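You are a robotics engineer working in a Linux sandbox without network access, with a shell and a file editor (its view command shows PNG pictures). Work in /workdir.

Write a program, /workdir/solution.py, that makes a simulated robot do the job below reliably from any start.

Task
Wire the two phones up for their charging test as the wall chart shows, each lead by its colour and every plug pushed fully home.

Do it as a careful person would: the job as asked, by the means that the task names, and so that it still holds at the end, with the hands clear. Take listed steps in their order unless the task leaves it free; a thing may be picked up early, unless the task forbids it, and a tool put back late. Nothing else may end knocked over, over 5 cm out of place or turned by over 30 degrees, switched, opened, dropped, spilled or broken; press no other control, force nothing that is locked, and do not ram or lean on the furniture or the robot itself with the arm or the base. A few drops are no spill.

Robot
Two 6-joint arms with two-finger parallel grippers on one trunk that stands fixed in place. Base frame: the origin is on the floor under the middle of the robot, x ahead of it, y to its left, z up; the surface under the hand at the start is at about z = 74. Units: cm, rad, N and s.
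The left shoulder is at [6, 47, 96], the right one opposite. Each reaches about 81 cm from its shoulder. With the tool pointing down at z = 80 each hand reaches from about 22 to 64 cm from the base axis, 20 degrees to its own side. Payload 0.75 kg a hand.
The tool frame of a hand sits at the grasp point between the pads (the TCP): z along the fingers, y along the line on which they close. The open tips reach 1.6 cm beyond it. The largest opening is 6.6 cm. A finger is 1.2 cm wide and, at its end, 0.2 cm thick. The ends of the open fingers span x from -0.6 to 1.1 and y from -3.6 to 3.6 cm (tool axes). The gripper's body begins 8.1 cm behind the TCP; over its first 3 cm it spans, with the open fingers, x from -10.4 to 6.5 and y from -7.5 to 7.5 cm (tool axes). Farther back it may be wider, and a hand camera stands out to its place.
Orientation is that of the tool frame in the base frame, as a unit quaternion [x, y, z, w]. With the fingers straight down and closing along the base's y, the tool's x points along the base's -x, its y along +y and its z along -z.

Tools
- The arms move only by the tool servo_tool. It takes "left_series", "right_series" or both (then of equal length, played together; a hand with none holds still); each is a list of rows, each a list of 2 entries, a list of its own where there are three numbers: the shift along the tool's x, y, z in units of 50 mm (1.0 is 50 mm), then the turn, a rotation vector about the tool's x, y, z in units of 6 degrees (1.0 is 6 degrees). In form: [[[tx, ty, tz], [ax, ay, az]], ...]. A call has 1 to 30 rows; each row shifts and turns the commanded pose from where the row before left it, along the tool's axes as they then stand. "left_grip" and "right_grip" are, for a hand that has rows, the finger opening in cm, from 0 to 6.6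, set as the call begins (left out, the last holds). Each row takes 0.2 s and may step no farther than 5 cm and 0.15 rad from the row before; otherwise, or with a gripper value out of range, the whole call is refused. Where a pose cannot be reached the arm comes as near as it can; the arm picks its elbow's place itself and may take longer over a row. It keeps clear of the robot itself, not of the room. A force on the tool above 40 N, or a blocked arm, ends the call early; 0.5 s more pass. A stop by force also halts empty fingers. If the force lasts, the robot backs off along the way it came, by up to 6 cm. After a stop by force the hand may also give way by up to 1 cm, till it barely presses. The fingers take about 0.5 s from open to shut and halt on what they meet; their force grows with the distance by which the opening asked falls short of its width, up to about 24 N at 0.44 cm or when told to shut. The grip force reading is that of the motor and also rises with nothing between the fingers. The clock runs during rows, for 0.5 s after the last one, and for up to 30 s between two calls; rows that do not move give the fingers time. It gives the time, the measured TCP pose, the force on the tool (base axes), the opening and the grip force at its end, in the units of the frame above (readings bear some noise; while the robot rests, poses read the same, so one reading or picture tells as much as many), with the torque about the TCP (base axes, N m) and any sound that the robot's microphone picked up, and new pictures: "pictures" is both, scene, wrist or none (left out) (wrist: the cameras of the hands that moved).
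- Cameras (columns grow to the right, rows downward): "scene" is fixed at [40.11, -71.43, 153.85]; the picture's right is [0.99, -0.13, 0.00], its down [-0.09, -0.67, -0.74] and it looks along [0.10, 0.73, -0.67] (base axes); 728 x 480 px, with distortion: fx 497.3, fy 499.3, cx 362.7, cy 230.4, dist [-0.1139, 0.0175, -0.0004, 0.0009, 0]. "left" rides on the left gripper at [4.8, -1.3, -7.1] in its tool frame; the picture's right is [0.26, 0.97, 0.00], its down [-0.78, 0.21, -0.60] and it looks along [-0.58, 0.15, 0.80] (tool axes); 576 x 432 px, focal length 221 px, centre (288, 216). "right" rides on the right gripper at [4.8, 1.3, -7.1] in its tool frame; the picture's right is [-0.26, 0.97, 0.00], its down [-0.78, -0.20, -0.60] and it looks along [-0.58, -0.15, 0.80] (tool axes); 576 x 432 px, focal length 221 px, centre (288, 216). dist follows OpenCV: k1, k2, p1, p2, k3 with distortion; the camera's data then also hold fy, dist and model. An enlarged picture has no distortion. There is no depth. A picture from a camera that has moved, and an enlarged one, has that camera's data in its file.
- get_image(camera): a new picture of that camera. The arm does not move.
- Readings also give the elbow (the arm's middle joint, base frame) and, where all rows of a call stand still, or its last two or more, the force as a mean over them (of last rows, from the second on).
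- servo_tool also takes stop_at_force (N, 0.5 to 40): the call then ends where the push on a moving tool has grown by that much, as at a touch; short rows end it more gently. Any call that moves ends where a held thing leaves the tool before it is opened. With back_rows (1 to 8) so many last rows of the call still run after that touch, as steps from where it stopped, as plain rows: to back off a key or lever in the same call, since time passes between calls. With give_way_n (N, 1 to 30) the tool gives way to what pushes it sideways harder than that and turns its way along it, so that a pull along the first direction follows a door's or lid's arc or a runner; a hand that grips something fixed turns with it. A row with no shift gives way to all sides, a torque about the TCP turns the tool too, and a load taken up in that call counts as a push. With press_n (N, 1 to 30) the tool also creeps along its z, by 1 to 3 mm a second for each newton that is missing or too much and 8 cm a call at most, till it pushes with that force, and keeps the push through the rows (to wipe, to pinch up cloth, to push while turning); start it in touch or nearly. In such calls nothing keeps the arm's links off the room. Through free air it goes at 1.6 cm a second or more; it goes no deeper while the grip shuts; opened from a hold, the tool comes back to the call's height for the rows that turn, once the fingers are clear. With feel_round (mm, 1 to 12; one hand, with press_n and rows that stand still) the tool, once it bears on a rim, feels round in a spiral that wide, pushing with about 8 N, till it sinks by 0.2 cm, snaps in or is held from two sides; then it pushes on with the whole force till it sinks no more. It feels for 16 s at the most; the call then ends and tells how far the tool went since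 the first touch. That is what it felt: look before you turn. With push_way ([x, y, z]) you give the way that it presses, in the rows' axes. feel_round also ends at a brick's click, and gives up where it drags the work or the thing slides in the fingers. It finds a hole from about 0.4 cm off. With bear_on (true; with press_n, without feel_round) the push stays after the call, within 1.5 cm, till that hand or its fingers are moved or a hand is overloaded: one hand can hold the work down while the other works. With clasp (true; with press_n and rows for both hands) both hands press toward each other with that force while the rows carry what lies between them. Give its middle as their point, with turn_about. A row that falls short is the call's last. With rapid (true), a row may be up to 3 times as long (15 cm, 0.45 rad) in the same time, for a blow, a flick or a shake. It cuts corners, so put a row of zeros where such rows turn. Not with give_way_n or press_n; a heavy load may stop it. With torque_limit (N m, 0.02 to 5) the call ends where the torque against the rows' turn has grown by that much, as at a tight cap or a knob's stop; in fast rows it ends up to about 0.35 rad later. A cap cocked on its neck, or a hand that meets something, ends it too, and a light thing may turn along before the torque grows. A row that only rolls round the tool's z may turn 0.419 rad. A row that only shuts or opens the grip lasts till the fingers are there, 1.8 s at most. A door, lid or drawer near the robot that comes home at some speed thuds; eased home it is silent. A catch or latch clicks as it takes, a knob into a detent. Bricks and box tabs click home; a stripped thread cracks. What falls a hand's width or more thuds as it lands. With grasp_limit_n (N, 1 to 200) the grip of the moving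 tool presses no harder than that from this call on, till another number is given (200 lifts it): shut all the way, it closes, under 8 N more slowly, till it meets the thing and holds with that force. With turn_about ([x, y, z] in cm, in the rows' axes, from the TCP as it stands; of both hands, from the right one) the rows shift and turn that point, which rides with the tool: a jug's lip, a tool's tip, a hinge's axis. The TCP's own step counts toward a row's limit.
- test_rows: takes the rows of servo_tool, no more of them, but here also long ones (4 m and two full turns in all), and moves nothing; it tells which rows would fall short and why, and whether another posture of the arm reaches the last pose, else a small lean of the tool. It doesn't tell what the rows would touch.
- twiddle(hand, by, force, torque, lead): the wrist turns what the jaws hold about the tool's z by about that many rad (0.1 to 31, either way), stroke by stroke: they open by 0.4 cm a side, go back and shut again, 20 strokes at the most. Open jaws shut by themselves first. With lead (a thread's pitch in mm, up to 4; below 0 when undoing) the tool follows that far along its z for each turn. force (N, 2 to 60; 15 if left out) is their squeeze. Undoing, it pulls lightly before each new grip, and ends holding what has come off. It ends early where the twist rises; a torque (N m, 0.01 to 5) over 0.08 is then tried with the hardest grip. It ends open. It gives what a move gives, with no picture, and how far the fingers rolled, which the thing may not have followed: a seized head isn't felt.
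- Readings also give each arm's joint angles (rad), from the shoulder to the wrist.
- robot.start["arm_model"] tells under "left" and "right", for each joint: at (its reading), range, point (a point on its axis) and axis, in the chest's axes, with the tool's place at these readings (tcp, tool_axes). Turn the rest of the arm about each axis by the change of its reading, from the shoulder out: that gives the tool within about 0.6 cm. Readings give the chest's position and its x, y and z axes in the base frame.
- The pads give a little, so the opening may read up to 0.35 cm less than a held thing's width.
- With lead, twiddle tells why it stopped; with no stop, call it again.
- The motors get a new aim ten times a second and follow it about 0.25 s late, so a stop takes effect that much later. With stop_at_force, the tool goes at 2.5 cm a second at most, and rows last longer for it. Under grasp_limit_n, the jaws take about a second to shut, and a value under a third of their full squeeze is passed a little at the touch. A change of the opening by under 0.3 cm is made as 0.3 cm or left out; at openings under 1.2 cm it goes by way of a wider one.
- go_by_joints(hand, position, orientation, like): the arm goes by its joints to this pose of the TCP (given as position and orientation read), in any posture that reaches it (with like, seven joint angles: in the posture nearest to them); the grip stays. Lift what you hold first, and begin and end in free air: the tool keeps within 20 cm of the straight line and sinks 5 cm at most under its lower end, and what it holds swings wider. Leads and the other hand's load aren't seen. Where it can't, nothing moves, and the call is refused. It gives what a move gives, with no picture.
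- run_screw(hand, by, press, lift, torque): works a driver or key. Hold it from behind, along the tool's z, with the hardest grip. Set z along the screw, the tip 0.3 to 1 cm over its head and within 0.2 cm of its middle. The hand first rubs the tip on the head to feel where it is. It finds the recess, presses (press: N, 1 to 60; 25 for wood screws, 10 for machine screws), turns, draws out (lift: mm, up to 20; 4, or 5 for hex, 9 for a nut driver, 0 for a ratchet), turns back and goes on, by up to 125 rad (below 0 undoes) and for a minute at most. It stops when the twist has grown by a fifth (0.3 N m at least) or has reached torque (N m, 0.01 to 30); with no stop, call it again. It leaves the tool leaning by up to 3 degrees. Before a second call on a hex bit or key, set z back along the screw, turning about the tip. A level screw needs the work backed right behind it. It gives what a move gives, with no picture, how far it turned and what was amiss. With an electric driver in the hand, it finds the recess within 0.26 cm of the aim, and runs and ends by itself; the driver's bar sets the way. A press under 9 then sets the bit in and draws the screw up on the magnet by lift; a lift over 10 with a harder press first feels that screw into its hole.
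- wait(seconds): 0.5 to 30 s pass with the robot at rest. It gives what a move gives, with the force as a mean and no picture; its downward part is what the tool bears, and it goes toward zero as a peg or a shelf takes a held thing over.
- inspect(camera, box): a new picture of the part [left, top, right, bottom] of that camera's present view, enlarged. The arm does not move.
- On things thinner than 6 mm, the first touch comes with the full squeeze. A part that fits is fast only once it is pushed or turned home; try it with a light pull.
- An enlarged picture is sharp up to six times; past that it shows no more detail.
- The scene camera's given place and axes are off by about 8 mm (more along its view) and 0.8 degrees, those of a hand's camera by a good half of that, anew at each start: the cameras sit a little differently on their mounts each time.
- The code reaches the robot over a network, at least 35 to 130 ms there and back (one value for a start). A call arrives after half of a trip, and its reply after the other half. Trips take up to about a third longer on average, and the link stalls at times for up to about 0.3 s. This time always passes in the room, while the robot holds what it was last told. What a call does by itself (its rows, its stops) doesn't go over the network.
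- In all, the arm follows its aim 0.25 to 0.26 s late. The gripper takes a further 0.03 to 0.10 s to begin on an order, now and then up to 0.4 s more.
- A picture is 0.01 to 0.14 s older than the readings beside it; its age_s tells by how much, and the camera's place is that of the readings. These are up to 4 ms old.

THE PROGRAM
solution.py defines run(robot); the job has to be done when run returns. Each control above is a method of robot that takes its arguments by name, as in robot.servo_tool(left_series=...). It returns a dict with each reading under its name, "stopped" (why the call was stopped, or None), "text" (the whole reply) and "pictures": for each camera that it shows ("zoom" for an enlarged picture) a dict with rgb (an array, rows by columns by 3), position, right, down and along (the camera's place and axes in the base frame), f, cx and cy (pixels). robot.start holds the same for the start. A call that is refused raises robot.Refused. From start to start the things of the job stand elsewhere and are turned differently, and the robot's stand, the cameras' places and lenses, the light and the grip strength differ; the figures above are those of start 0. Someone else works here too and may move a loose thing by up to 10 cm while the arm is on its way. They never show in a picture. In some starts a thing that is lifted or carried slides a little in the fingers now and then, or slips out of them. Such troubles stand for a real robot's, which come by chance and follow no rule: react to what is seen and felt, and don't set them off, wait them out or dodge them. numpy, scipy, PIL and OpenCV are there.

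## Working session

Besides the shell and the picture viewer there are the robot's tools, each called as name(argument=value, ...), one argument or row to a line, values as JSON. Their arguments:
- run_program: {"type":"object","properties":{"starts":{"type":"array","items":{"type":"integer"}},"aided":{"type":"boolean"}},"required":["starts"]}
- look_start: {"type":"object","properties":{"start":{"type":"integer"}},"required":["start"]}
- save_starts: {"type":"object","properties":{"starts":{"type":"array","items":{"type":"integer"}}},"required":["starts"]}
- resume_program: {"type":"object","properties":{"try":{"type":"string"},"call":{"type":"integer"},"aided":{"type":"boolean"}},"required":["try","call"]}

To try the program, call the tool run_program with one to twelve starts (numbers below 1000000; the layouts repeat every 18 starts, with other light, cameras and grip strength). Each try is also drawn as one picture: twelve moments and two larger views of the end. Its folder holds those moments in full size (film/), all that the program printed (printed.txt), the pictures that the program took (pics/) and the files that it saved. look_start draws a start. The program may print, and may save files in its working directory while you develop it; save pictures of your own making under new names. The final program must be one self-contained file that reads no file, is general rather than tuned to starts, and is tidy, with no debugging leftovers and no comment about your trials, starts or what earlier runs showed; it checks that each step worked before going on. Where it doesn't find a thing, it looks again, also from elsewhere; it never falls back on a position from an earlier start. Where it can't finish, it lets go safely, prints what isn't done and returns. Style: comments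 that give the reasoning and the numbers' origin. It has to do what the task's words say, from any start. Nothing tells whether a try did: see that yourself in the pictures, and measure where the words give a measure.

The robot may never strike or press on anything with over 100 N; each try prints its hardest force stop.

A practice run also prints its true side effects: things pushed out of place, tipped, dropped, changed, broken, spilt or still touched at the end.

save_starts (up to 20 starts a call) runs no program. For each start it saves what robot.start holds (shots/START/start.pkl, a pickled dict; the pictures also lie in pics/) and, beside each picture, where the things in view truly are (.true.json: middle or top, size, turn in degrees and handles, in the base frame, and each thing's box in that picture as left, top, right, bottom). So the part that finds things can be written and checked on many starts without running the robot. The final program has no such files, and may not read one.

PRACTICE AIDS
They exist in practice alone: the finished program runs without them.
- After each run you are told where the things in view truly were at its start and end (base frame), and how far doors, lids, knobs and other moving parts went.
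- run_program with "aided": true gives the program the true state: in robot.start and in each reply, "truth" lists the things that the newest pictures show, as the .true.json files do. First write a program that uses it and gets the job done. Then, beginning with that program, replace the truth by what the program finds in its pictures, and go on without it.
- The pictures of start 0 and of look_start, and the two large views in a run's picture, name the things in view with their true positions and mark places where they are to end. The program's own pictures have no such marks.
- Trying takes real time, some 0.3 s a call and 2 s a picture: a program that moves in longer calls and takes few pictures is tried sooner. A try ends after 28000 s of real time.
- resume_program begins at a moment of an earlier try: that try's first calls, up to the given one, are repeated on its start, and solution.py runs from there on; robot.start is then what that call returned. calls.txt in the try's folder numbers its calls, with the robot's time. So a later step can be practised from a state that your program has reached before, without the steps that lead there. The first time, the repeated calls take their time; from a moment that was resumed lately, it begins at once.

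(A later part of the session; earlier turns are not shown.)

```bash
cd /workdir && cat src/50_hand.py
```

```text
# ---------------------------------------------------------------------------
# A hand at work.
# ---------------------------------------------------------------------------

DOWN = np.array([0.0, 0.0, -1.0])
PAD_GIVE = 0.1  # by so much the opening reads less than a held plug's width
CARRY_HEIGHT = 7.0  # of a plug's axis: over the plugs that are in, yet no long fall if it slips
WIGGLE = (3, -3, 3, -3)  # degrees of roll during a push, which take off some of the friction
LOOKOUT_HEIGHT = 11.0  # from here the camera sees the row of sockets under the shut fingers

# The hand as balls (x, y, z, radius) in tool axes: the fingers' backs and
# knuckles, the rail that they slide on, the two cameras and the wrist.
HAND_BALLS = np.array(
    [(-0.19 - 0.36 * back, y * (1 + 0.25 * back), 1.6 - back, 0.0) for back in range(7) for y in (-0.8, 0.8)]
    + [(x, y, -6.0, 1.9) for x in (-1, 1) for y in (-1.8, 1.8)] + [(0, y, -9.8, 2.2) for y in (-5.4, -2, 2, 5.4)]
    + [(4.8, 0, -8.5, 1.9), (-8.2, 0, -10, 2.6), (-4.5, 0, -11, 2.3), (0, 0, -13, 3.5), (0, 0, -19, 3.5)])
BULKY = HAND_BALLS[:, 3] > 0
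# Points on and between the backs of the fingers, when they are open for a plug.
OPEN_FINGERS = np.array([(-0.19 - 0.36 * back, y * (1.7 + 0.33 * back), 1.6 - back)
                         for back in range(7) for y in np.linspace(-1, 1, 7)])


def hands_apart(tools, other):
    """The gaps (cm) between a hand at each of these poses and the other one."""
    middles = carry_all(tools, HAND_BALLS[:, :3])
    return np.min([np.linalg.norm(middles - middle, axis=-1) - HAND_BALLS[:, 3] - radius
                   for middle, radius in zip(carry(other, HAND_BALLS[:, :3]), HAND_BALLS[:, 3])], axis=(0, -1))


class Hand(Arm):
    """An arm at work on the bench.

    Its readings stay some millimetres off, differently in each posture. So the
    last steps are steered by close views that hold both the plug and its goal.
    """

    def __init__(self, robot, side, devices):
        super().__init__(robot, side)
        self.find_mount(robot.start["pictures"][side])
        self.devices = devices
        self.sign = 1 if side == "left" else -1
        self.parking = shift(28, 38 * self.sign, 104) @ hand_axes(90)
        self.ready = self.joints_for(shift(35, 15 * self.sign, 98) @ hand_axes(90))
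        self.parked = False
        self.held = None  # the plug's pose in the tool's frame
        self.drag = np.zeros(6)  # the load that the joints' friction alone shows
        self.pressing = np.zeros(6)  # the force and torque last asked for
        self.way_back = []

    # -- Getting about --------------------------------------------------------

    def go(self, *targets, **options):
        if not self.travel(*targets, **options):
            raise Setback("the arm was held up on its way")

    def rise(self):
        """Back away from the devices and up, from wherever the hand is."""
        x, _, z = self.tool[:3, 3]
        if z < 92:
            back = shift(x=-min(3.0, max(0.0, x - 40))) @ self.tool
            # On the table the fingers would rake up cords.
            clear = shift(z=1.0 if z < TABLE + 3 else 0.0)
            self.move(clear @ self.tool, shift(z=1.5) @ clear @ back, shift(x=-1, z=94 - z) @ back, step=2.5)

    def park(self):
        """Go out of the other arm's way. High up, the hand can point down only on its own side of the middle."""
        for _ in range(3):
            if not self.parked:
                self.rise()
                clear = shift(30, self.sign * max(12, self.sign * self.tool[1, 3]), 102) @ hand_axes(90)
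                self.parked = self.travel(clear, self.parking, grip=FULL_OPEN)
        if not self.parked:
            raise Setback(f"the {self.side} arm cannot get out of the way")

    def clearance(self, tools, balls=HAND_BALLS):
        """The least gap (cm) between the hand at this pose, or at each of many, and a device."""
        middles = carry_all(np.asarray(tools), balls[:, :3])
        gaps = []
        for device in self.devices:
            for box in DEVICE_BOXES[device.name]:
                outside = np.maximum(carry(inverse(device.pose), middles) @ box[:, :3].T + box[:, 3], 0)
                gaps.append(np.linalg.norm(outside, axis=-1) - balls[:, 3])
        return np.min(gaps, axis=(0, -1))

    def ease_of(self, *targets):
        """How well the arm can take these poses: 1 at best, 0 or less if it cannot."""
        worst, angles = 1.0, self.ready
        for target in targets:
            if worst > 0:
                angles = self.chain.posture(target, angles)
                worst = min(worst, self.chain.ease(angles))
        return worst

    # -- Looking --------------------------------------------------------------

    def look_from(self, x, y, z, axes):
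        """Bring the camera to this place, or as near as the arm can, and give its whole view."""
        self.rise()
        for nearer in (0, 5, 10, 15, 20):
            target = pose((x - nearer / 2, y + nearer * self.sign, z) - carry(axes, self.mount[:3, 3]), axes[:3, :3])
            if self.ease_of(target) > 0.1:
                self.travel(target, rest=2, grip=FULL_OPEN)
                break
        return self.look()

    def look_down(self, x, y):
        """A view from high above (x, y). The camera is mounted 15 degrees askew, which the hand's roll takes out."""
        return self.look_from(x, y, 111, hand_axes(93) @ turn("z", 15 * self.sign))

    def survey(self, devices):
        """Find these devices, looking at their fronts from the likeliest place first and then from elsewhere."""
        for y in (10, 24, -4, 36, -16):
            missing = [device for device in devices if not device.sure]
            if missing:
                view = self.look_from(29, y * self.sign, 101, hand_axes(58 if y < 15 else 68))
                for device in missing:
                    device.spot(view)

    def sight(self, device, pitch, yaw, roll):
        """Measure a device with the hand turned by these angles to its front, 26 cm off, where nothing is in the way.

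        Gives the joints' readings and the device's pose in the tool's frame, or None.
        """
        device.level()
        facing = device.pose @ shift(z=4) @ turn("z", yaw * self.sign)
        eye = carry(facing @ turn("y", pitch - 10), (-26, 0, 0))
        axes = pose(axes=facing[:3, :3]) @ hand_axes(pitch) @ turn("z", roll * self.sign)
        if device.spot(self.look_from(*eye, axes)):
            view = self.look_at(carry(device.pose, DEVICE_OUTLINES[device.name].points), 1.0)
            if device.renew(view, 0.8):
                return self.told, self.angles, inverse(view.tool) @ device.pose
        return None

    def see_plug(self, end, guess, reach, least=0.5):
        """Look closely for a plug that lies within `reach` cm of `guess`. Gives its pose for gripping, or None.

        `least` is the share of its outline that has to show.
        """
        view = self.look_at(carry(guess, end.shape.box), reach + 0.4)
        # It lies flat on the table, unless a cord lifts one end, or its own cord twists it up on one edge.
        middle = (-end.shape.length / 2, 0, 0)
        guess = upright(*guess[:3, 3], heading(guess))
        guesses = turned(guess, 8, 1, "z", middle) + turned(guess, 10, 2, "y", middle)[1:]
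        groups = [guesses] + [[rolled] for rolled in turned(guess, 22, 0 if end.shape.round else 2, "x")[1:]]
        starts = (start for group in groups for start in end.starts(view, group, reach))
        fit = best_fit(view, end.outline, starts, spread(0.3, (2, 3, 4)), 0.15, True)
        keep(fit); note(self, "plug", six(fit.pose), "off", (fit.pose - guess)[:3, 3], fit.share, fit.count)  #dev
        if fit.share < least or fit.count < 20:
            return None
        # Its shadow makes a black plug seem lower and more tilted than the table lets it be.
        centre = carry(fit.pose, middle)
        lift = centre[2] - TABLE - end.shape.height / 2
        centre -= min(lift, 0) * (view.eye - centre) / (view.eye - centre)[2]
        yaw, pitch, roll = Rotation.from_matrix(fit.pose[:3, :3]).as_euler("ZYX", degrees=True)
        most = np.degrees(max(lift, 0) / (end.shape.length / 2))
        # The pads square a flat plug that is rolled by less than its diagonal, 25 degrees, against them.
        roll = np.clip(roll, -28, 28) if abs(roll) > 8 else 0
        return upright(*centre, yaw) @ turn("y", np.clip(pitch, -most, most)) @ turn("x", roll) @ shift(x=-middle[0])

    def check_opening(self, end):
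        if abs(self.opening + PAD_GIVE - end.shape.width) > 0.2:
            note(self, "opening", self.opening)  #dev
            raise Setback("the plug is not in the fingers")

    def fit_held(self, view, outline_of, starts, reach):
        """Between flat pads the plug can only slide along them and pivot."""
        trust = spread((reach, reach / 5, reach), (4 * reach, 12 * reach, 4 * reach))
        fit = best_fit(view, outline_of, starts, trust, 0.12, any_colour=True)
        keep(fit)  #dev
        change = inverse(self.held) @ inverse(view.tool) @ fit.pose  #dev
        if np.abs(twist(change) * [1, 1, 1, 3, 3, 3]).max() > 0.12 or fit.share < 0.75: note(self, "held change", six(change), fit.share, fit.count, self.opening)  #dev
        if fit.share > 0.5 and fit.count >= 12:
            self.held = inverse(view.tool) @ fit.pose
        return fit.share > 0.5

    def find_held(self, end):
        """Measure afresh how the plug sits in the fingers, where all of its outline shows. Gives the view."""
        self.check_opening(end)
        view = self.look_at(carry(self.tool @ self.held, end.shape.box), 0.6)
        guesses = turned(view.tool @ self.held, 4, 6, "y", (-end.shape.length / 2, 0, 0))
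        if not self.fit_held(view, end.outline, end.starts(view, guesses, 0.5), 0.4):
            raise Setback("the plug cannot be made out in the fingers")
        return view

    def tip(self, end):
        """The pose of the held plug's tip in the socket's frame."""
        return inverse(end.socket()) @ self.tool @ self.held @ shift(x=end.shape.tip)

    def see_socket(self, end, reach, follow=True):
        """Measure the device anew, `follow` small shifts of the held plug, and give the tip's pose."""
        self.check_opening(end)
        view = self.look_at(np.vstack([carry(self.tool @ self.held, end.shape.box), end.front()]))
        if follow and not self.fit_held(view, end.outline_at_socket, [view.tool @ self.held], 0.15):
            raise Miss("the plug has shifted in the fingers")
        end.device.renew(view, reach, (end.shape, view.tool @ self.held))
        tip = self.tip(end)
        note(self, "tip", six(tip), end.device.fit)  #dev
        return tip

    def see_seated(self, end, nearer):
        """Look at a plug that was put in. Gives its pose in the socket's frame, or None if it is gone."""
        self.rise()
        lookout = shift(x=nearer) @ self.lookout(end, inverse(end.grip(end.pitch)))
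        self.go(shift(z=3) @ lookout, lookout, rest=2, grip=FULL_OPEN)
        end.device.renew(self.look_at(end.front(), 1.5), 2.0)
        view = self.look_at(carry(end.socket(), end.shape.box), 2.5)
        end.device.renew(view, 0.2)
        # Its tip keeps the plug at the socket. It may stand out, and a pin lets it roll, a short tip sag or lean.
        if end.shape.round:
            play, tilts = (10, 1.5, 1.5), turned(np.eye(4), 22, 2, "x")
        else:
            play, tilts = (3, 6, 6), turned(np.eye(4), 12, 1) + turned(turn("y", -12), 12, 1)
        guesses = (end.socket() @ tilt @ shift(x=-out) for out in (0, 0.2, end.shape.tip / 2) for tilt in tilts)
        fit = best_fit(view, end.outline_at_socket, guesses, spread((0.4, 0.06, 0.06), play), 0.25, any_colour=True)
        keep(fit); note(self, "SEATED", end, six(inverse(end.socket()) @ fit.pose), fit.share, fit.count, end.device.fit)  #dev
        return inverse(end.socket()) @ fit.pose if fit.share > 0.55 else None

    # -- Taking a plug --------------------------------------------------------

    @staticmethod
    def hover(taking):
        """Back along the fingers from a grip: the camera sees little that is straight below the hand."""
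        return shift(z=2.5) @ taking @ shift(z=-6.5)

    def taking_merit(self, taking):
        """How good this pose is for taking a plug from the table: 1 at best, 0 or less if impossible."""
        merit, hover = min(1.0, self.clearance(taking) / 2.0), self.hover(taking)
        # A finger that comes down on a plug that is in, or on the first of its cord, levers it loose.
        fingers = carry(taking, OPEN_FINGERS)
        for end in (end for device in self.devices for end in device.ends if end.home):
            root = carry(end.socket(), spots(-np.arange(0.5, 6.1, 0.5), 0, 0))
            merit = min(merit, nearest(fingers[fingers[:, 2] < TABLE + 5], root).min(initial=9) - 0.7)
        return min(merit, self.ease_of(shift(z=8) @ hover, hover, taking)) if merit > 0 else 0.0

    def putting_merit(self, end, pitch):
        """The same for putting the plug in with a grip at this pitch. It sits best in the fingers at 56 degrees."""
        grip = end.grip(pitch)
        seated = end.socket() @ grip
        # Shut on a plug that is home, the fingers are 0.7 cm from the front at best; the rest should keep 2 cm off.
        merit = min(1.0, self.clearance(seated) / 0.7, self.clearance(shift(x=-2) @ seated, HAND_BALLS[BULKY]) / 2.0)
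        if merit > 0:
            merit = min(merit, self.ease_of(self.lookout(end, inverse(grip)), shift(x=-6) @ seated, seated))
        return max(0.0, merit) * (1 - abs(pitch - 56) / 80) * (1 - abs(end.roll) / 120)

    def close_on(self, end, plug, grip, width, way, see, leeway=0.3):
        """Come along `way` to this grip, its height right to `leeway` cm, and shut the fingers on this width.

        see(pose) gives the plug's pose anew.
        """
        aim = pose(-2.2 * way) @ plug @ grip
        for attempt in range(5):
            if not self.arrive(aim, way, 3.0):
                raise Setback("the arm was held up on its way to the plug")
            plug = see(plug)
            ahead, aside, above = carry(inverse(plug) @ self.tool, FINGER_NEAR) - carry(grip, FINGER_NEAR)
            note(self, "take", np.array([ahead, aside, above]), six(inverse(plug) @ self.tool @ inverse(grip)), self.load[:3])  #dev
            # More than 8 N upward is the table, or a cord under the fingers: it is no use to aim lower.
            down = self.load[2] > 8
            if down and above > 1.5:
                raise Setback("something is in the fingers' way")
            if attempt and abs(ahead) < 0.33 and abs(aside) < 0.7 and (abs(above) < leeway or down and above < 0.55):
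                break
            goal = shift(z=above + 0.15 if down else 0) @ plug @ grip
            aim = displaced(self.aim, difference(self.tool, goal))
        # The pads will centre the plug and turn it square to them.
< truncated lines 268-279 >
...self.let_go(end)
            raise Setback("a cord is caught in the fingers" if end.snagged else "the fingers have missed the plug")
        return plug

    def come_over(self, end, plug, grip):
        """Bring the open fingers over this grip on the plug that was seen at `plug`. Gives its pose anew, or None."""
        hover = self.hover(plug @ grip)
        self.rise()
        self.go(shift(z=8) @ hover, hover, rest=2, grip=end.shape.width + 1.8)
        return self.see_plug(end, plug, 2.0)

    def grasp(self, end, plug, pitch, high=False):
        """Take hold of a loose plug. Gives the pose where it was.

        With a `high` grip the fingers' ends pass over a cord that lies beside it.
        """
        def see(last):
            # A black plug shows poorly between the fingers. The last sight of it then stands.
            close = self.see_plug(end, last, 0.6, 0.7)
            return last if close is None else close
        grip = shift(z=1.2 * CORD_WIDTH * high) @ end.grip(pitch)
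        end.fumbles += 1
        plug = self.come_over(end, plug, grip)
        if plug is None:
            raise Setback("the plug is not where it was")
        plug = self.close_on(end, plug, grip, end.shape.width, DOWN, see, 0.1 if high else 0.3)
        end.fumbles = 0
        return plug

    def draw_back(self, end, plug, grip):
        """With this grip on its cord, draw a plug that the fingers cannot take backward, and off the devices."""
        seen = self.come_over(end, plug, grip)
        plug = plug if seen is None else upright(*seen[:3, 3], heading(seen))
        self.close_on(end, plug, grip, CORD_WIDTH, DOWN, lambda last: last)
        self.relax()
        lifted = shift(z=1.2) @ self.aim
        self.move(lifted, pose(-6 * unit(plug[:3, 0] + (0.4, 0, 0))) @ lifted, step=1.0, rest=2)
        self.let_go(end)

    def grasp_at_socket(self, end, depth):
        """Take hold of a plug whose shoulder is at this depth. Set by the socket, the fingers square the plug."""
        def see(_):
            end.device.renew(self.look_at(end.front()), 1.0)
            return end.socket() @ shift(x=depth)
        grip = end.grip(end.pitch)
        self.play([], grip=end.shape.width + 2.4, rest=2)
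        # From behind, which keeps the fingers off the supply's knobs.
        self.close_on(end, end.socket() @ shift(x=depth), grip, end.shape.width, (end.socket() @ grip)[:3, 2], see)

    def check_grip(self, end):
        view = self.find_held(end)
        if overlaid(view, end.shape, view.tool @ self.held):
            raise Setback("another cord lies across the plug")

    def lift(self, back=0.0):
        """Take the gripped plug off the table, first drawing it `back` cm out from under what may lie on it."""
        self.relax()
        out = pose(-back * (self.tool @ self.held)[:3, 0]) @ self.aim
        self.move(shift(z=0.8) @ self.aim, shift(z=1.0) @ out, shift(z=3.2) @ out, step=1.0, rest=2)

    def carry_to(self, goal):
        """Carry the lifted plug to this pose of the tool, far enough back to pass the devices."""
        lift = max(0.0, TABLE + CARRY_HEIGHT - (self.tool @ self.held)[2, 3])
        balls = np.vstack([HAND_BALLS, np.r_[carry(self.held, (1.0, 0, 0)), 1.0]])
        for back in (0, 3, 6, 9):
            lifted = shift(-min(back, 3), 0, lift) @ self.tool
            between = shift(x=-back) @ displaced(lifted, difference(lifted, goal) / 2)
            way = [lifted, between, goal] if back else [lifted, goal]
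            gaps = self.clearance(route(lifted, way, 2.0), balls)
            if gaps.min() > min(3.0, gaps[-1] - 0.3):
                break
        # Tipped down, the wrist stays bent where the arm would otherwise not get through.
        way = [max((tool @ turn("y", degrees) for degrees in (0, 10, 20)),
                   key=lambda tipped: min(0.3, self.ease_of(tipped))) for tool in way[:-1]]
        self.go(*way, goal, step=2.0, rest=2)

    def let_go(self, end):
        """Open the fingers and take them up and back. Going back, the hand drifts sideways by a centimetre."""
        back = -(self.tool @ self.held)[:3, 0]
        self.play([], grip=end.shape.width + 2.4, rest=3)
        self.held = None
        self.move(pose(0.6 * back) @ shift(z=1.8) @ self.aim, pose(3.5 * back) @ shift(z=5) @ self.aim, rest=2)

    def put_down(self, end, plug):
        """Lay the held plug on the table at this pose. The fingers are opened whatever happens."""
        try:
            if self.opening > 0.3:
                lying = plug @ inverse(self.held)
                self.carry_to(shift(z=CARRY_HEIGHT - 1) @ lying)
                self.move(displaced(self.aim, difference(self.tool, shift(z=0.2) @ lying)), step=1.0, rest=2)
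        finally:
            self.let_go(end)

    # -- Putting it in --------------------------------------------------------

    def lookout(self, end, held):
        return end.socket() @ shift(-end.shape.tip - 5.5, 0, LOOKOUT_HEIGHT - end.place[2, 3]) @ inverse(held)

    def tool_at(self, end, depth, offset=(0, 0)):
        """The tool's pose with the plug square to its socket, its tip `depth` cm inside and `offset` (y, z) aside."""
        return end.socket() @ shift(depth - end.shape.tip, *offset) @ inverse(self.held)

    def approach(self, end, depth, offset=(0, 0)):
        if self.clearance(self.tool_at(end, end.shape.tip)) < 0.15:
            raise Setback("the plug has slid too far in the fingers")
        aim = displaced(self.aim, difference(self.tool, self.tool_at(end, depth, offset)))
        if not self.arrive(aim, end.socket()[:3, 0], 2.0):
            raise Setback("the arm was held up before the socket")

    def bring(self, end):
        """Carry the plug that was just lifted to 4.5 cm before its socket."""
        self.carry_to(self.lookout(end, self.held))
        self.see_socket(end, 2.0, follow=False)
        self.go(self.tool_at(end, -4.5), step=1.5)

    def slip(self, end):
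        """The way (y, z of the socket) in which the tip slides over the front when it is driven against it.

        The arm is stiff along itself and soft across, so it gives way sideways.
        """
        rates = end.socket()[:3, :3].T @ self.chain.forward(self.angles)[1][:3]
        give = rates @ (rates / STIFFNESS).T
        return unit(-give[1:, 0] / give[0, 0])

    def sweep(self, end, across):
        """Let the tip slide over the hole, `across` cm beside its middle, so that it drops in.

        The hole leaves 0.5 mm all round, less than the arm can be placed to. A
        slide finds it from 1.2 mm beside its line and anywhere along it.
        Gives the tip's pose in the socket's frame.
        """
        along = self.slip(end)
        aside = np.array([-along[1], along[0]])
        offset = across * aside - 0.28 * along
        for _ in range(6):
            # Come in by stages: the depth is the least certain of what is seen.
            first = self.tip(end)[0, 3] < -1.5
            self.approach(end, -0.9 if first else -0.45, offset)
            tip = self.see_socket(end, 0.6 if first else 0.4)
            miss = offset - tip[1:3, 3]
            if (abs(miss @ aside) < 0.1 and abs(miss @ along) < 0.16 and -0.7 < tip[0, 3] < -0.1
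                    and np.abs(twist(tip)[3:]).max() < np.radians(2)):
                break
        self.drag, axes = self.load, end.socket()[:3, :3]
        steps = np.arange(0.13, 0.85 - tip[0, 3], 0.13)
        self.play([pose(axes @ (step, *(miss * min(1.0, step / 0.4)))) @ self.aim for step in steps], rest=3)
        tip = self.see_socket(end, 0.4)
        note(self, "SWEEP", across, along, tip[:3, 3], axes.T @ (self.load - self.drag)[:3])  #dev
        if np.hypot(*tip[1:3, 3]) > 0.35 or (tip[0, 3] < 0.35 and tip[1:3, 3] @ along > 0.2):
            raise Miss("the tip slid past the hole")
        return tip

    def bear(self, point, force, wiggle=()):
        """Press with `force` (N) at `point`, beyond the joints' drag. `wiggle`: degrees to roll the wrist by, in turn.

        The readings scatter by 1.5 N, so only part of what they show amiss is made good at a time.
        """
        wanted = self.wrench(point, force)
        aim = self.sprung(self.aim, wanted - self.pressing + 0.6 * (self.pressing + self.load - self.drag))
        self.pressing = wanted
        return self.move(*(aim @ turn("z", degrees) for degrees in wiggle), aim, step=1.2, rest=3)

    def push_home(self, end, tip, enough=17):
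        """Push straight, harder by steps, till the plug is heard to snap in, or is seen home under `enough` N.

        A plug snaps at 13 to 16 N, and the supply and the holder slide at about
        17. Leaning down adds to their grip on the mat.
        """
        self.pressing, self.sounds, start = self.drag - self.load, [], end.socket()
        # By 11.5 N a tip that is in the hole has gone on by a quarter of its length; one on the rim has not.
        least = min(tip[0, 3] + 0.14 * end.shape.tip, 0.6 * end.shape.tip)
        for force in (7, 10, 11.5, 13, 14, 15, 16, 17, 18.5, 20, 22):
            # In the hole's mouth the tip is steered to the middle.
            axes = end.socket()[:3, :3]
            sideways = -axes[:, 1:] @ unit(tip[1:3, 3]) if tip[0, 3] < 0.25 else DOWN
            point = carry(end.socket(), tip[:3, 3])
            went = self.bear(point, force * axes[:, 0] + 2.0 * sideways, WIGGLE)
            if any("snap" in sound for sound in self.sounds):
                note(self, "push", force, tip[:3, 3], end.socket()[:3, :3].T @ (self.load - self.drag)[:3], True)  #dev
                # The catch takes 0.15 cm before the shoulder meets the front.
                self.bear(point, 13 * axes[:, 0] + 2.0 * DOWN, WIGGLE)
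                return
            tip = self.see_socket(end, 0.5)
            slid = (inverse(start) @ end.socket())[0, 3]
            note(self, "push", force, tip[:3, 3], end.socket()[:3, :3].T @ (self.load - self.drag)[:3], "slid", slid)  #dev
            # Short of its catch, a plug stands out by 0.2 cm.
            if force >= enough and tip[0, 3] > end.shape.tip - 0.07:
                return
            if slid > 1.0:
                raise Setback("the device slides away before the plug is home")
            if not went or (force > 11 and tip[0, 3] < least) or (force > 8 and tip[0, 3] < 0.12):
                break
        raise Miss("the plug does not go in")

    def draw_out(self, end):
        """Back off from the socket, to where the plug hangs free."""
        self.relax()
        out = min(self.tip(end)[0, 3], -3.0)
        self.move(displaced(self.aim, difference(self.tool, self.tool_at(end, out))), step=0.7, rest=2)

    def put_in(self, end):
        for across in (0, 0.1, -0.1, 0.19, -0.19, 0.04):
            # From here the plug's shoulder shows against the plain front, below the socket.
            self.approach(end, -2.5)
            self.find_held(end)
            self.see_socket(end, 0.8, follow=False)
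            try:
                return self.push_home(end, self.sweep(end, across))
            except Miss as miss:
                note(self, "MISS", miss)  #dev
                self.draw_out(end)
        raise Setback("the plug does not go in")

    def put_back_in(self, end):
        """Push a loosened plug home, or else put it in anew. One that was not out past its catch makes no sound."""
        try:
            self.relax()
            self.drag = np.zeros(6)
            self.push_home(end, self.see_socket(end, 0.6, follow=False), 14)
        except Miss as miss:
            note(self, "MISS", miss)  #dev
            self.draw_out(end)
            self.put_in(end)

    # -- Holding the meter down -----------------------------------------------

    def holds(self, meter):
        """Tool poses within reach that set the fingers' ends on the meter's top, and their y on the meter."""
        depth, half, height = DEVICE_SIZES["meter"]
        places = spots(np.linspace(2.5, depth - 2, 5), np.linspace(2 - half, half - 2, 9), height)
        points, shoulder = carry(meter.pose, places), self.chain.points[1]
        outward = np.degrees(np.arctan2(*(points.mean(0) - shoulder)[1::-1]))
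        tools = []
        for inward, pitch, roll in spots((-15, 0, 15, 30, 45, 60), (20, 30, 42, 55), (-60, -30, 0, 30, 60)):
            axes = turn("z", outward - self.sign * inward) @ hand_axes(pitch) @ turn("z", roll)
            tools += [pose(point, axes[:3, :3]) for point in points - carry(axes, FINGER_NEAR)]
        tools, sides = np.array(tools), np.resize(places[:, 1], len(tools))
        # The wrist is 20 cm behind the TCP; at 60.6 cm from the shoulder the elbow is straight.
        near = np.linalg.norm(tools[:, :3, 3] - 20 * tools[:, :3, 2] - shoulder, axis=1) < 59
        return tools[near], sides[near]

    def best_hold(self, end, other, holds):
        """Where to press on the meter while the other hand is at `other`: (merit up to 1, tool pose or None).

        The nearer to the plug's line, the less the meter can turn about the fingers.
        """
        tools, sides = holds
        if len(tools):
            gaps = np.minimum(hands_apart(tools, other), 1.5 + self.clearance(tools, HAND_BALLS[BULKY]))
            askew = np.abs(tools[:, 2, 1]) + np.abs(tools[:, 2, 2] + 0.67)
            merits = np.minimum(gaps, 5.0) / 5.0 * (1 - np.abs(sides - end.place[1, 3]) / 50 - askew / 5)
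            for index in np.argsort(-merits)[:60]:
                if gaps[index] > 2.0 and self.ease_of(*self.hold_way(tools[index])) > 0.15:
                    self.gap = gaps[index]  #dev
                    return merits[index], tools[index]
        return 0.0, None

    def hold_way(self, tool):
        """From its own side and from above, over the supply's top."""
        above = shift(z=4.0) @ tool
        return [shift(-3, 14 * self.sign, 10) @ above, shift(z=5) @ above @ shift(z=-3), above, tool]

    def hold_down(self, tool):
        """Set the shut fingers on the meter and press down with 20 N, which trebles its grip on the mat."""
        self.parked = False
        self.way_back = self.hold_way(tool)[-2::-1]
        self.go(*self.way_back[::-1], grip=0, rest=2)
        self.move(displaced(self.aim, difference(self.tool, shift(z=-0.4) @ tool)), step=0.7, rest=2)
        note(self, "hold touch", difference(tool, self.tool)[:3], self.load[:3], self.gap)  #dev
        self.drag, self.pressing = np.zeros(6), -self.load
        for force in (12, 20, 20):
            self.bear(carry(self.tool, FINGER_NEAR), force * DOWN)
        note(self, "hold", difference(tool, self.tool)[:3], self.load[:3])  #dev
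        # Farther off its place than this, it could be in the other hand's way.
        if self.load[2] < 12 or np.linalg.norm(difference(tool, self.tool)[:3]) > 1.8:
            raise Setback("the other hand cannot hold the meter down")

    def release(self):
        self.relax()
        self.move(shift(z=3) @ self.aim)
        self.parked = self.travel(*self.way_back, self.parking)
```

```bash
cd /workdir && cat src/35_finding.py src/38_bench.py
```

```text
# ---------------------------------------------------------------------------
# Finding things roughly, by their colours.
# ---------------------------------------------------------------------------


def ramp(values, zero, one):
    return np.clip((values - zero) / (one - zero), 0, 1).astype(np.float32)


def colour_maps(view):
    """How surely each pixel has each colour, from 0 to 1.

    Colours are taken relative to the green mat, which cancels the camera's
    cast and exposure. In logs of r / g and b / g, greys lie 0.25 and 0.15
    above the mat; white is 0.5 lighter than it and black 0.6 darker.
    """
    logs = np.log(cv2.GaussianBlur(view.rgb, (0, 0), 0.6) + 4.0)
    redness, blueness, light = logs[..., 0] - logs[..., 1], logs[..., 2] - logs[..., 1], logs[..., 1]
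    mat = (redness < -0.03) & (blueness < 0.0) & (redness + blueness < -0.25) & (light > np.log(40))
    if mat.sum() > 200:
        redness, blueness, light = (plane - np.median(plane[mat]) for plane in (redness, blueness, light))
        # Sunlight falls on parts of the mat, so lightness is taken against the mat close by.
        light = light - cv2.blur(light * mat, (41, 41)) / (cv2.blur(mat.astype(np.float32), (41, 41)) + 0.2)
    red = ramp(redness, 0.55, 0.9) * ramp(blueness, -0.5, -0.2)
    blue = ramp(blueness - 0.5 * redness, 0.25, 0.6) * ramp(light, -1.3, -0.9)
    yellow = ramp(blueness, -0.3, -0.6) * ramp(redness, 0.15, 0.3)
    plain = (1 - red) * (1 - blue) * (1 - yellow)
    grey = plain * ramp(redness + blueness, 0.12, 0.26)
    return {"red": red, "blue": blue, "yellow": yellow, "mat": plain - grey,
            "white": grey * ramp(light, -0.2, 0.05), "black": grey * ramp(light, -0.1, -0.35)}


def open_view(view):
    """1 where the picture is not taken up by the fingers, else 0."""
    columns, rows = np.meshgrid(*(np.arange(1.5, size, 4) for size in view.size))
    points = view.eye + 40.0 * unit(view.rays(np.c_[columns.ravel(), rows.ravel()]))
    free = ~view.behind_fingers(points, 0.1).reshape(rows.shape)
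    return cv2.resize(free.astype(np.float32), tuple(int(size) for size in view.size))


# Places on and before each device, with the colour that shows there.
DEVICE_COLOURS = {
    "meter": [("yellow", spots(0, np.linspace(-9, 9, 8), (1.3, 2.5))),
              ("yellow", spots((0.5, 6, 12), (-9, 0, 9), 9.6)),
              ("black", spots(0, (-7, -4.3, -1.5, 1.5, 4.3, 7), 7.34)),
              ("mat", spots((-2.5, -1), np.linspace(-11, 11, 8), 0))],
    "supply": [("white", spots(0, (-5.2, 0, 5.2), (1.4, 2.6, 4.5, 7.3))),
               ("black", spots(0, (-4.2, -1.4, 1.4, 4.2), (9.8, 12.3))),
               ("red", spots(0, (-3.5, -2.5), (3.7, 4.3))),
               ("mat", spots((-2.5, -1), np.linspace(-7, 7, 6), 0))],
    "holder": [("white", spots(0, (2.5, 3.5, 4.5, 6.5, 7.5, 8.5), (3.8, 4.4))),
               ("blue", spots(0, (-2.5, -3.5, -4.5, -6.5, -7.5, -8.5), (3.8, 4.4))),
               ("black", spots((2.5, 5), (-7.5, -5.5, -3.5, 3.5, 5.5, 7.5), 4.7)),
               ("mat", spots((-2.5, -1), np.linspace(-10, 10, 6), 0))],
}


def rough_device(view, name):
    """The device's likeliest place on the bench, trying all to a centimetre and 5 degrees."""
    colours, free = colour_maps(view), open_view(view)
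    places = spots(np.arange(36, 72.0), np.arange(-52, 52.0), TABLE)[:, None]
    best, found = -1.0, None
    for degrees in range(-40, 41, 5):
        score = 0.0
        for colour, points in DEVICE_COLOURS[name]:
            pixels = view.pixels(places + carry(turn("z", degrees), points))
            # A hidden spot speaks neither for nor against.
            seen = sample(free, pixels) * view.inside(pixels, 0)
            score = score + np.mean(seen * sample(colours[colour], pixels) + 0.25 * (1 - seen), axis=1)
        if score.max() > best:
            best, found = score.max(), upright(*places[score.argmax(), 0], degrees)
    return found


def plug_stencil(degrees, cell):
    """Weights that answer to a plug seen from above: body and cord, and nothing round its nose."""
    steps = np.arange(-24, 25) * cell
    x, y = np.meshgrid(steps, steps, indexing="ij")
    along, across, _ = np.moveaxis(carry(turn("z", -degrees), np.dstack([x, y, 0 * x])), -1, 0)
    across = np.abs(across)
    parts = ((0.75, (np.abs(along) < 1.15) & (across < 0.52)),
             (0.25, (along < -1.5) & (along > -3.2) & (across < 0.2)),
             (-0.35, (along > 2.0) & (along < 3.4) & (across < 0.9)),
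             (-0.35, (np.abs(along) < 1.5) & (across > 1.4) & (across < 1.9)),
             (-0.3, (along < -2.2) & (along > -3.2) & (across > 0.7) & (across < 1.3)))
    return sum(weight * part / part.sum() for weight, part in parts).astype(np.float32)


class Plan:
    """A whole picture's colours, redrawn as a plan of the bench."""

    CELL = 0.15

    def __init__(self, view):
        self.view = view
        self.points = np.stack(np.meshgrid(np.arange(16, 68, self.CELL), np.arange(-58, 58, self.CELL),
                                           [TABLE + 0.5], indexing="ij"), -1)[:, :, 0]
        pixels = view.pixels(self.points)
        seen = sample(open_view(view), pixels) * view.inside(pixels, 0)
        self.colours = {name: (sample(plane, pixels) * seen).astype(np.float32)
                        for name, plane in colour_maps(view).items()}

    def plugs(self, colour, solids):
        """Poses (of the body's middle) where a loose plug of that colour may lie, likeliest first.

        `solids` are (face planes, pose) of known things: what shows there is no loose plug.
        """
        headings = np.arange(-180, 180, 10)
        answers = np.array([cv2.filter2D(self.colours[colour], -1, plug_stencil(degrees, self.CELL))
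                            for degrees in headings])
        score = answers.max(0) * ramp(cv2.blur(self.colours["mat"], (35, 35)), 0.15, 0.45)
        peaks = (score >= cv2.dilate(score, np.ones((13, 13)))) & (score > (0.5 if colour == "black" else 0.62))
        found = []
        for i, j in sorted(np.argwhere(peaks), key=lambda peak: -score[tuple(peak)]):
            if not any(self.view.behind(self.points[i, j][None], solid, where)[0] for solid, where in solids):
                found.append(upright(*self.points[i, j], headings[answers[:, i, j].argmax()]))
        return found

    def pieces(self, colour, other, plug):
        """A cord shows cut where another lies on it. Gives the count of this colour's pieces that touch the other's,
        and the x to which the piece at the point `plug` reaches back."""
        own, beside = ((self.colours[name] > 0.5).astype(np.uint8) for name in (colour, other))
        if not own.any():
            return 0, np.inf
        _, labels, sizes, _ = cv2.connectedComponentsWithStats(own)
        touching = np.unique(labels[own * cv2.dilate(beside, np.ones((7, 7))) > 0])
        first = labels[own > 0][nearest(self.points[own > 0], plug[None]).argmin()]
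        return np.sum(sizes[touching, cv2.CC_STAT_AREA] * self.CELL ** 2 > 0.5), self.points[labels == first, 0].min()

    def room(self, points):
        """For each point, how far (cm) the mat is seen to be bare all round it."""
        bare = (cv2.blur(self.colours["mat"], (3, 3)) > 0.6).astype(np.uint8)
        cells = (points[None, :, 1::-1] - self.points[0, 0, 1::-1]) / self.CELL
        return sample(cv2.distanceTransform(bare, cv2.DIST_L2, 5), cells)[0] * self.CELL



def crowded(view, shape, where):
    """Does another cord lie where the fingers would come down beside this plug, or on it?"""
    asides = np.linspace(0.25, 0.95, 5) + shape.width / 2
    points = carry(where, spots(np.linspace(-0.4 - shape.length, -0.2, 16), np.r_[asides, -asides], 0))
    points = points[~view.behind(points, shape.solids["body"], where, 0.15) & ~view.behind_fingers(points)]
    bare = sample(colour_maps(view)["mat"], view.pixels(points)[None]) > 0.4 if len(points) else True
    return np.mean(bare) < 0.95 or overlaid(view, shape, where)


def overlaid(view, shape, where):
    """Does a cord lie across the plug? Its top is of one colour; light and shade vary that by 0.2 (logs) at most."""
    points = carry(where, spots(np.linspace(0.25 - shape.length, -0.3, 12), np.linspace(-0.3, 0.3, 7) * shape.width,
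                                shape.height / 2))
    points = points[~view.behind_fingers(points, 0.05) & ~view.behind(points, shape.solids["sleeve"], where, 0.05)]
    if len(points) < 20:
        return False
    logs = np.log(sample(cv2.GaussianBlur(view.rgb, (0, 0), 2), view.pixels(points)[None])[0] + 12)
    logs -= np.median(logs, axis=0)
    return np.percentile(np.abs(logs - 0.75 * logs.mean(1, keepdims=True)).max(1), 85) > 0.36


# ---------------------------------------------------------------------------
# The devices and the leads' ends.
# ---------------------------------------------------------------------------


class Setback(Exception):
    """A step did not work; the text says which."""


class Miss(Setback):
    """One try at a socket did not work; another can be made with the same grip."""


class Device:
    """A device, with the pose at which it was last seen."""

    def __init__(self, name):
        self.name, self.pose = name, None
        self.sure = False  # it has been seen since anything last went amiss
        self.ends = []

    def level(self):
        self.pose = upright(*self.pose[:2, 3], TABLE, heading(self.pose))

    def edges(self, *plugs):
        """Gives outline_of(view, pose): what the fingers, its own plugs and these (shape, pose) do not hide."""
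        plugs += tuple((end.shape, end.socket()) for end in self.ends if end.home)

        def outline_of(view, where):
            outline = DEVICE_OUTLINES[self.name]
            points = carry(where, outline.points)
            # A printed stroke has to be three pixels wide to show two edges.
            hidden = (outline.parts == "print") & (view.f / np.linalg.norm(points - view.eye, axis=1) < 22)
            hidden |= view.behind_fingers(points, 0.04)
            for shape, place in plugs:
                for solid in (*shape.solids.values(), shape.cord()):
                    hidden |= view.behind(points, solid, place, 0.08)
            return outline[~hidden]
        return outline_of

    def spot(self, view):
        """Seek the device all over a whole picture. True if it is found."""
        edges = self.edges()
        # The supply's front is narrow, so its colours tell little of how it is turned.
        guesses = turned(rough_device(view, self.name), *((6, 4) if self.name == "supply" else (4, 3)))
        # The distance is the least sure, so the fit is begun from several.
        starts = [slide_outline(view, edges, guesses, 2.1, 0.3, [depth]) for depth in (0, -1.5, 1.5, -3, 3, 4.5)]
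        fit = max((fit_outline(view, edges, start, spread(1.5, (4, 4, 5)), 0.5) for start in starts),
                  key=lambda fit: fit.share)
        keep(fit); note(None, "spot", self.name, six(fit.pose), fit.share, fit.count)  #dev
        found = fit.share > 0.58 and fit.count > 65
        if found:
            self.pose, self.sure = fit.pose, True
        return found

    def renew(self, view, reach, *plugs):
        """Measure the pose anew in a close view; it is known to `reach` cm. True if the view shows enough for that."""
        edges = self.edges(*plugs)
        trust = spread(reach, (0.3 + reach / 3, 0.3 + reach / 3, 0.5 + 1.5 * reach))
        fit = Fit(self.pose, np.array([], bool))
        # Where little of it shows, a wide search can take one line for another; a narrower one is then tried.
        for span in (reach, reach / 3):
            if fit.share < 0.7:
                start = slide_outline(view, edges, turned(self.pose, 3, span > 1.5), span, span / 10,
                                      np.linspace(-span, span, 5))
                fit = max(fit_outline(view, edges, self.pose, trust, max(0.15, span / 4), start=start), fit,
                          key=lambda one: one.share)
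        keep(fit); self.fit = (round(fit.share, 2), fit.count)  #dev
        if fit.share > 0.55 and fit.count >= 8:
            self.pose = fit.pose
            return True
        if fit.count > 30 * fit.share or reach > 1.5:
            note(None, "socket lost", fit.share, fit.count)  #dev
            raise Setback("the device is not where it was")
        return False


class End:
    """One end of a lead, and the socket that the wall chart gives it."""

    def __init__(self, colour, shape, device, label):
        self.colour, self.shape, self.device, self.label = colour, shape, device, label
        device.ends.append(self)
        self.place = shift(0, *SOCKETS[device.name][label])
        self.partner = None  # the lead's other end
        self.after = None  # an end that has to go in before this one
        self.wing = 1 if shape is BANANA else -1  # its lead hangs to the left of the meter's middle, or to the right
        self.roll = 0  # degrees: a round pin goes in at any roll, which frees the hand to lean sideways
        self.hand, self.pitch = None, None  # how it was put in
        self.home = False
        self.snagged = False  # the last grip on it caught another cord as well
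        self.fumbles = 0  # grips in a row that did not take
        self.moves, self.setbacks = 0, 0
        self.trouble = "it was not tried"

    def __str__(self):
        return f"{self.colour} {self.shape.name} plug into {self.device.name} {self.label}"

    def socket(self):
        """The plug's pose when it is home."""
        return self.device.pose @ self.place @ turn("x", self.roll)

    def spans(self, where):
        """Is this pose, from left to right, between the lead's two sockets?"""
        return (where - self.socket())[1, 3] * (where - self.partner.socket())[1, 3] < 0

    def front(self):
        """The part of the device's front round the socket."""
        return carry(self.device.pose @ self.place, spots(0, (-8, 8), (-3.8, 3.0)))

    def outline(self, view, where):
        """The plug's edges that can be seen past the fingers."""
        outline = self.shape.outline(view, where, PLUG_WEIGHTS[self.colour])
        points = carry(where, outline.points)
        # A black plug has no edge to show where a black finger is behind it.
        return outline[~(view.over_fingers(points) if self.colour == "black" else view.behind_fingers(points, 0.03))]

    def outline_at_socket(self, view, where):
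        """Without the shoulder, which is lost against a socket of the plug's own colour."""
        outline = self.outline(view, where)
        return outline if self.shape is WIDE else outline[outline.points[:, 0] < -0.5]

    def starts(self, view, guesses, reach):
        """Poses to fit the plug from: the likeliest guess, and where sliding the guesses by up to `reach` cm leads."""
        yield guesses[0]
        for choice in (guesses[:1], guesses):
            for outline_of in (self.outline, lambda *where: self.outline(*where) + self.shape.rim):
                # A glossy top can be lighter or darker than what is behind it, so edges of any kind count.
                yield slide_outline(view, outline_of, choice, reach, reach / 12, (-0.4, 0, 0.4), any_colour=True)

    def grip(self, pitch):
        """The tool's pose in the plug's frame: finger ends level with its underside, well behind the shoulder."""
        axes = hand_axes(pitch)
        corner = np.array([0.85 - self.shape.length, 0, -self.shape.height / 2])
        return pose(corner - carry(axes, FINGER_NEAR), axes[:3, :3])
```

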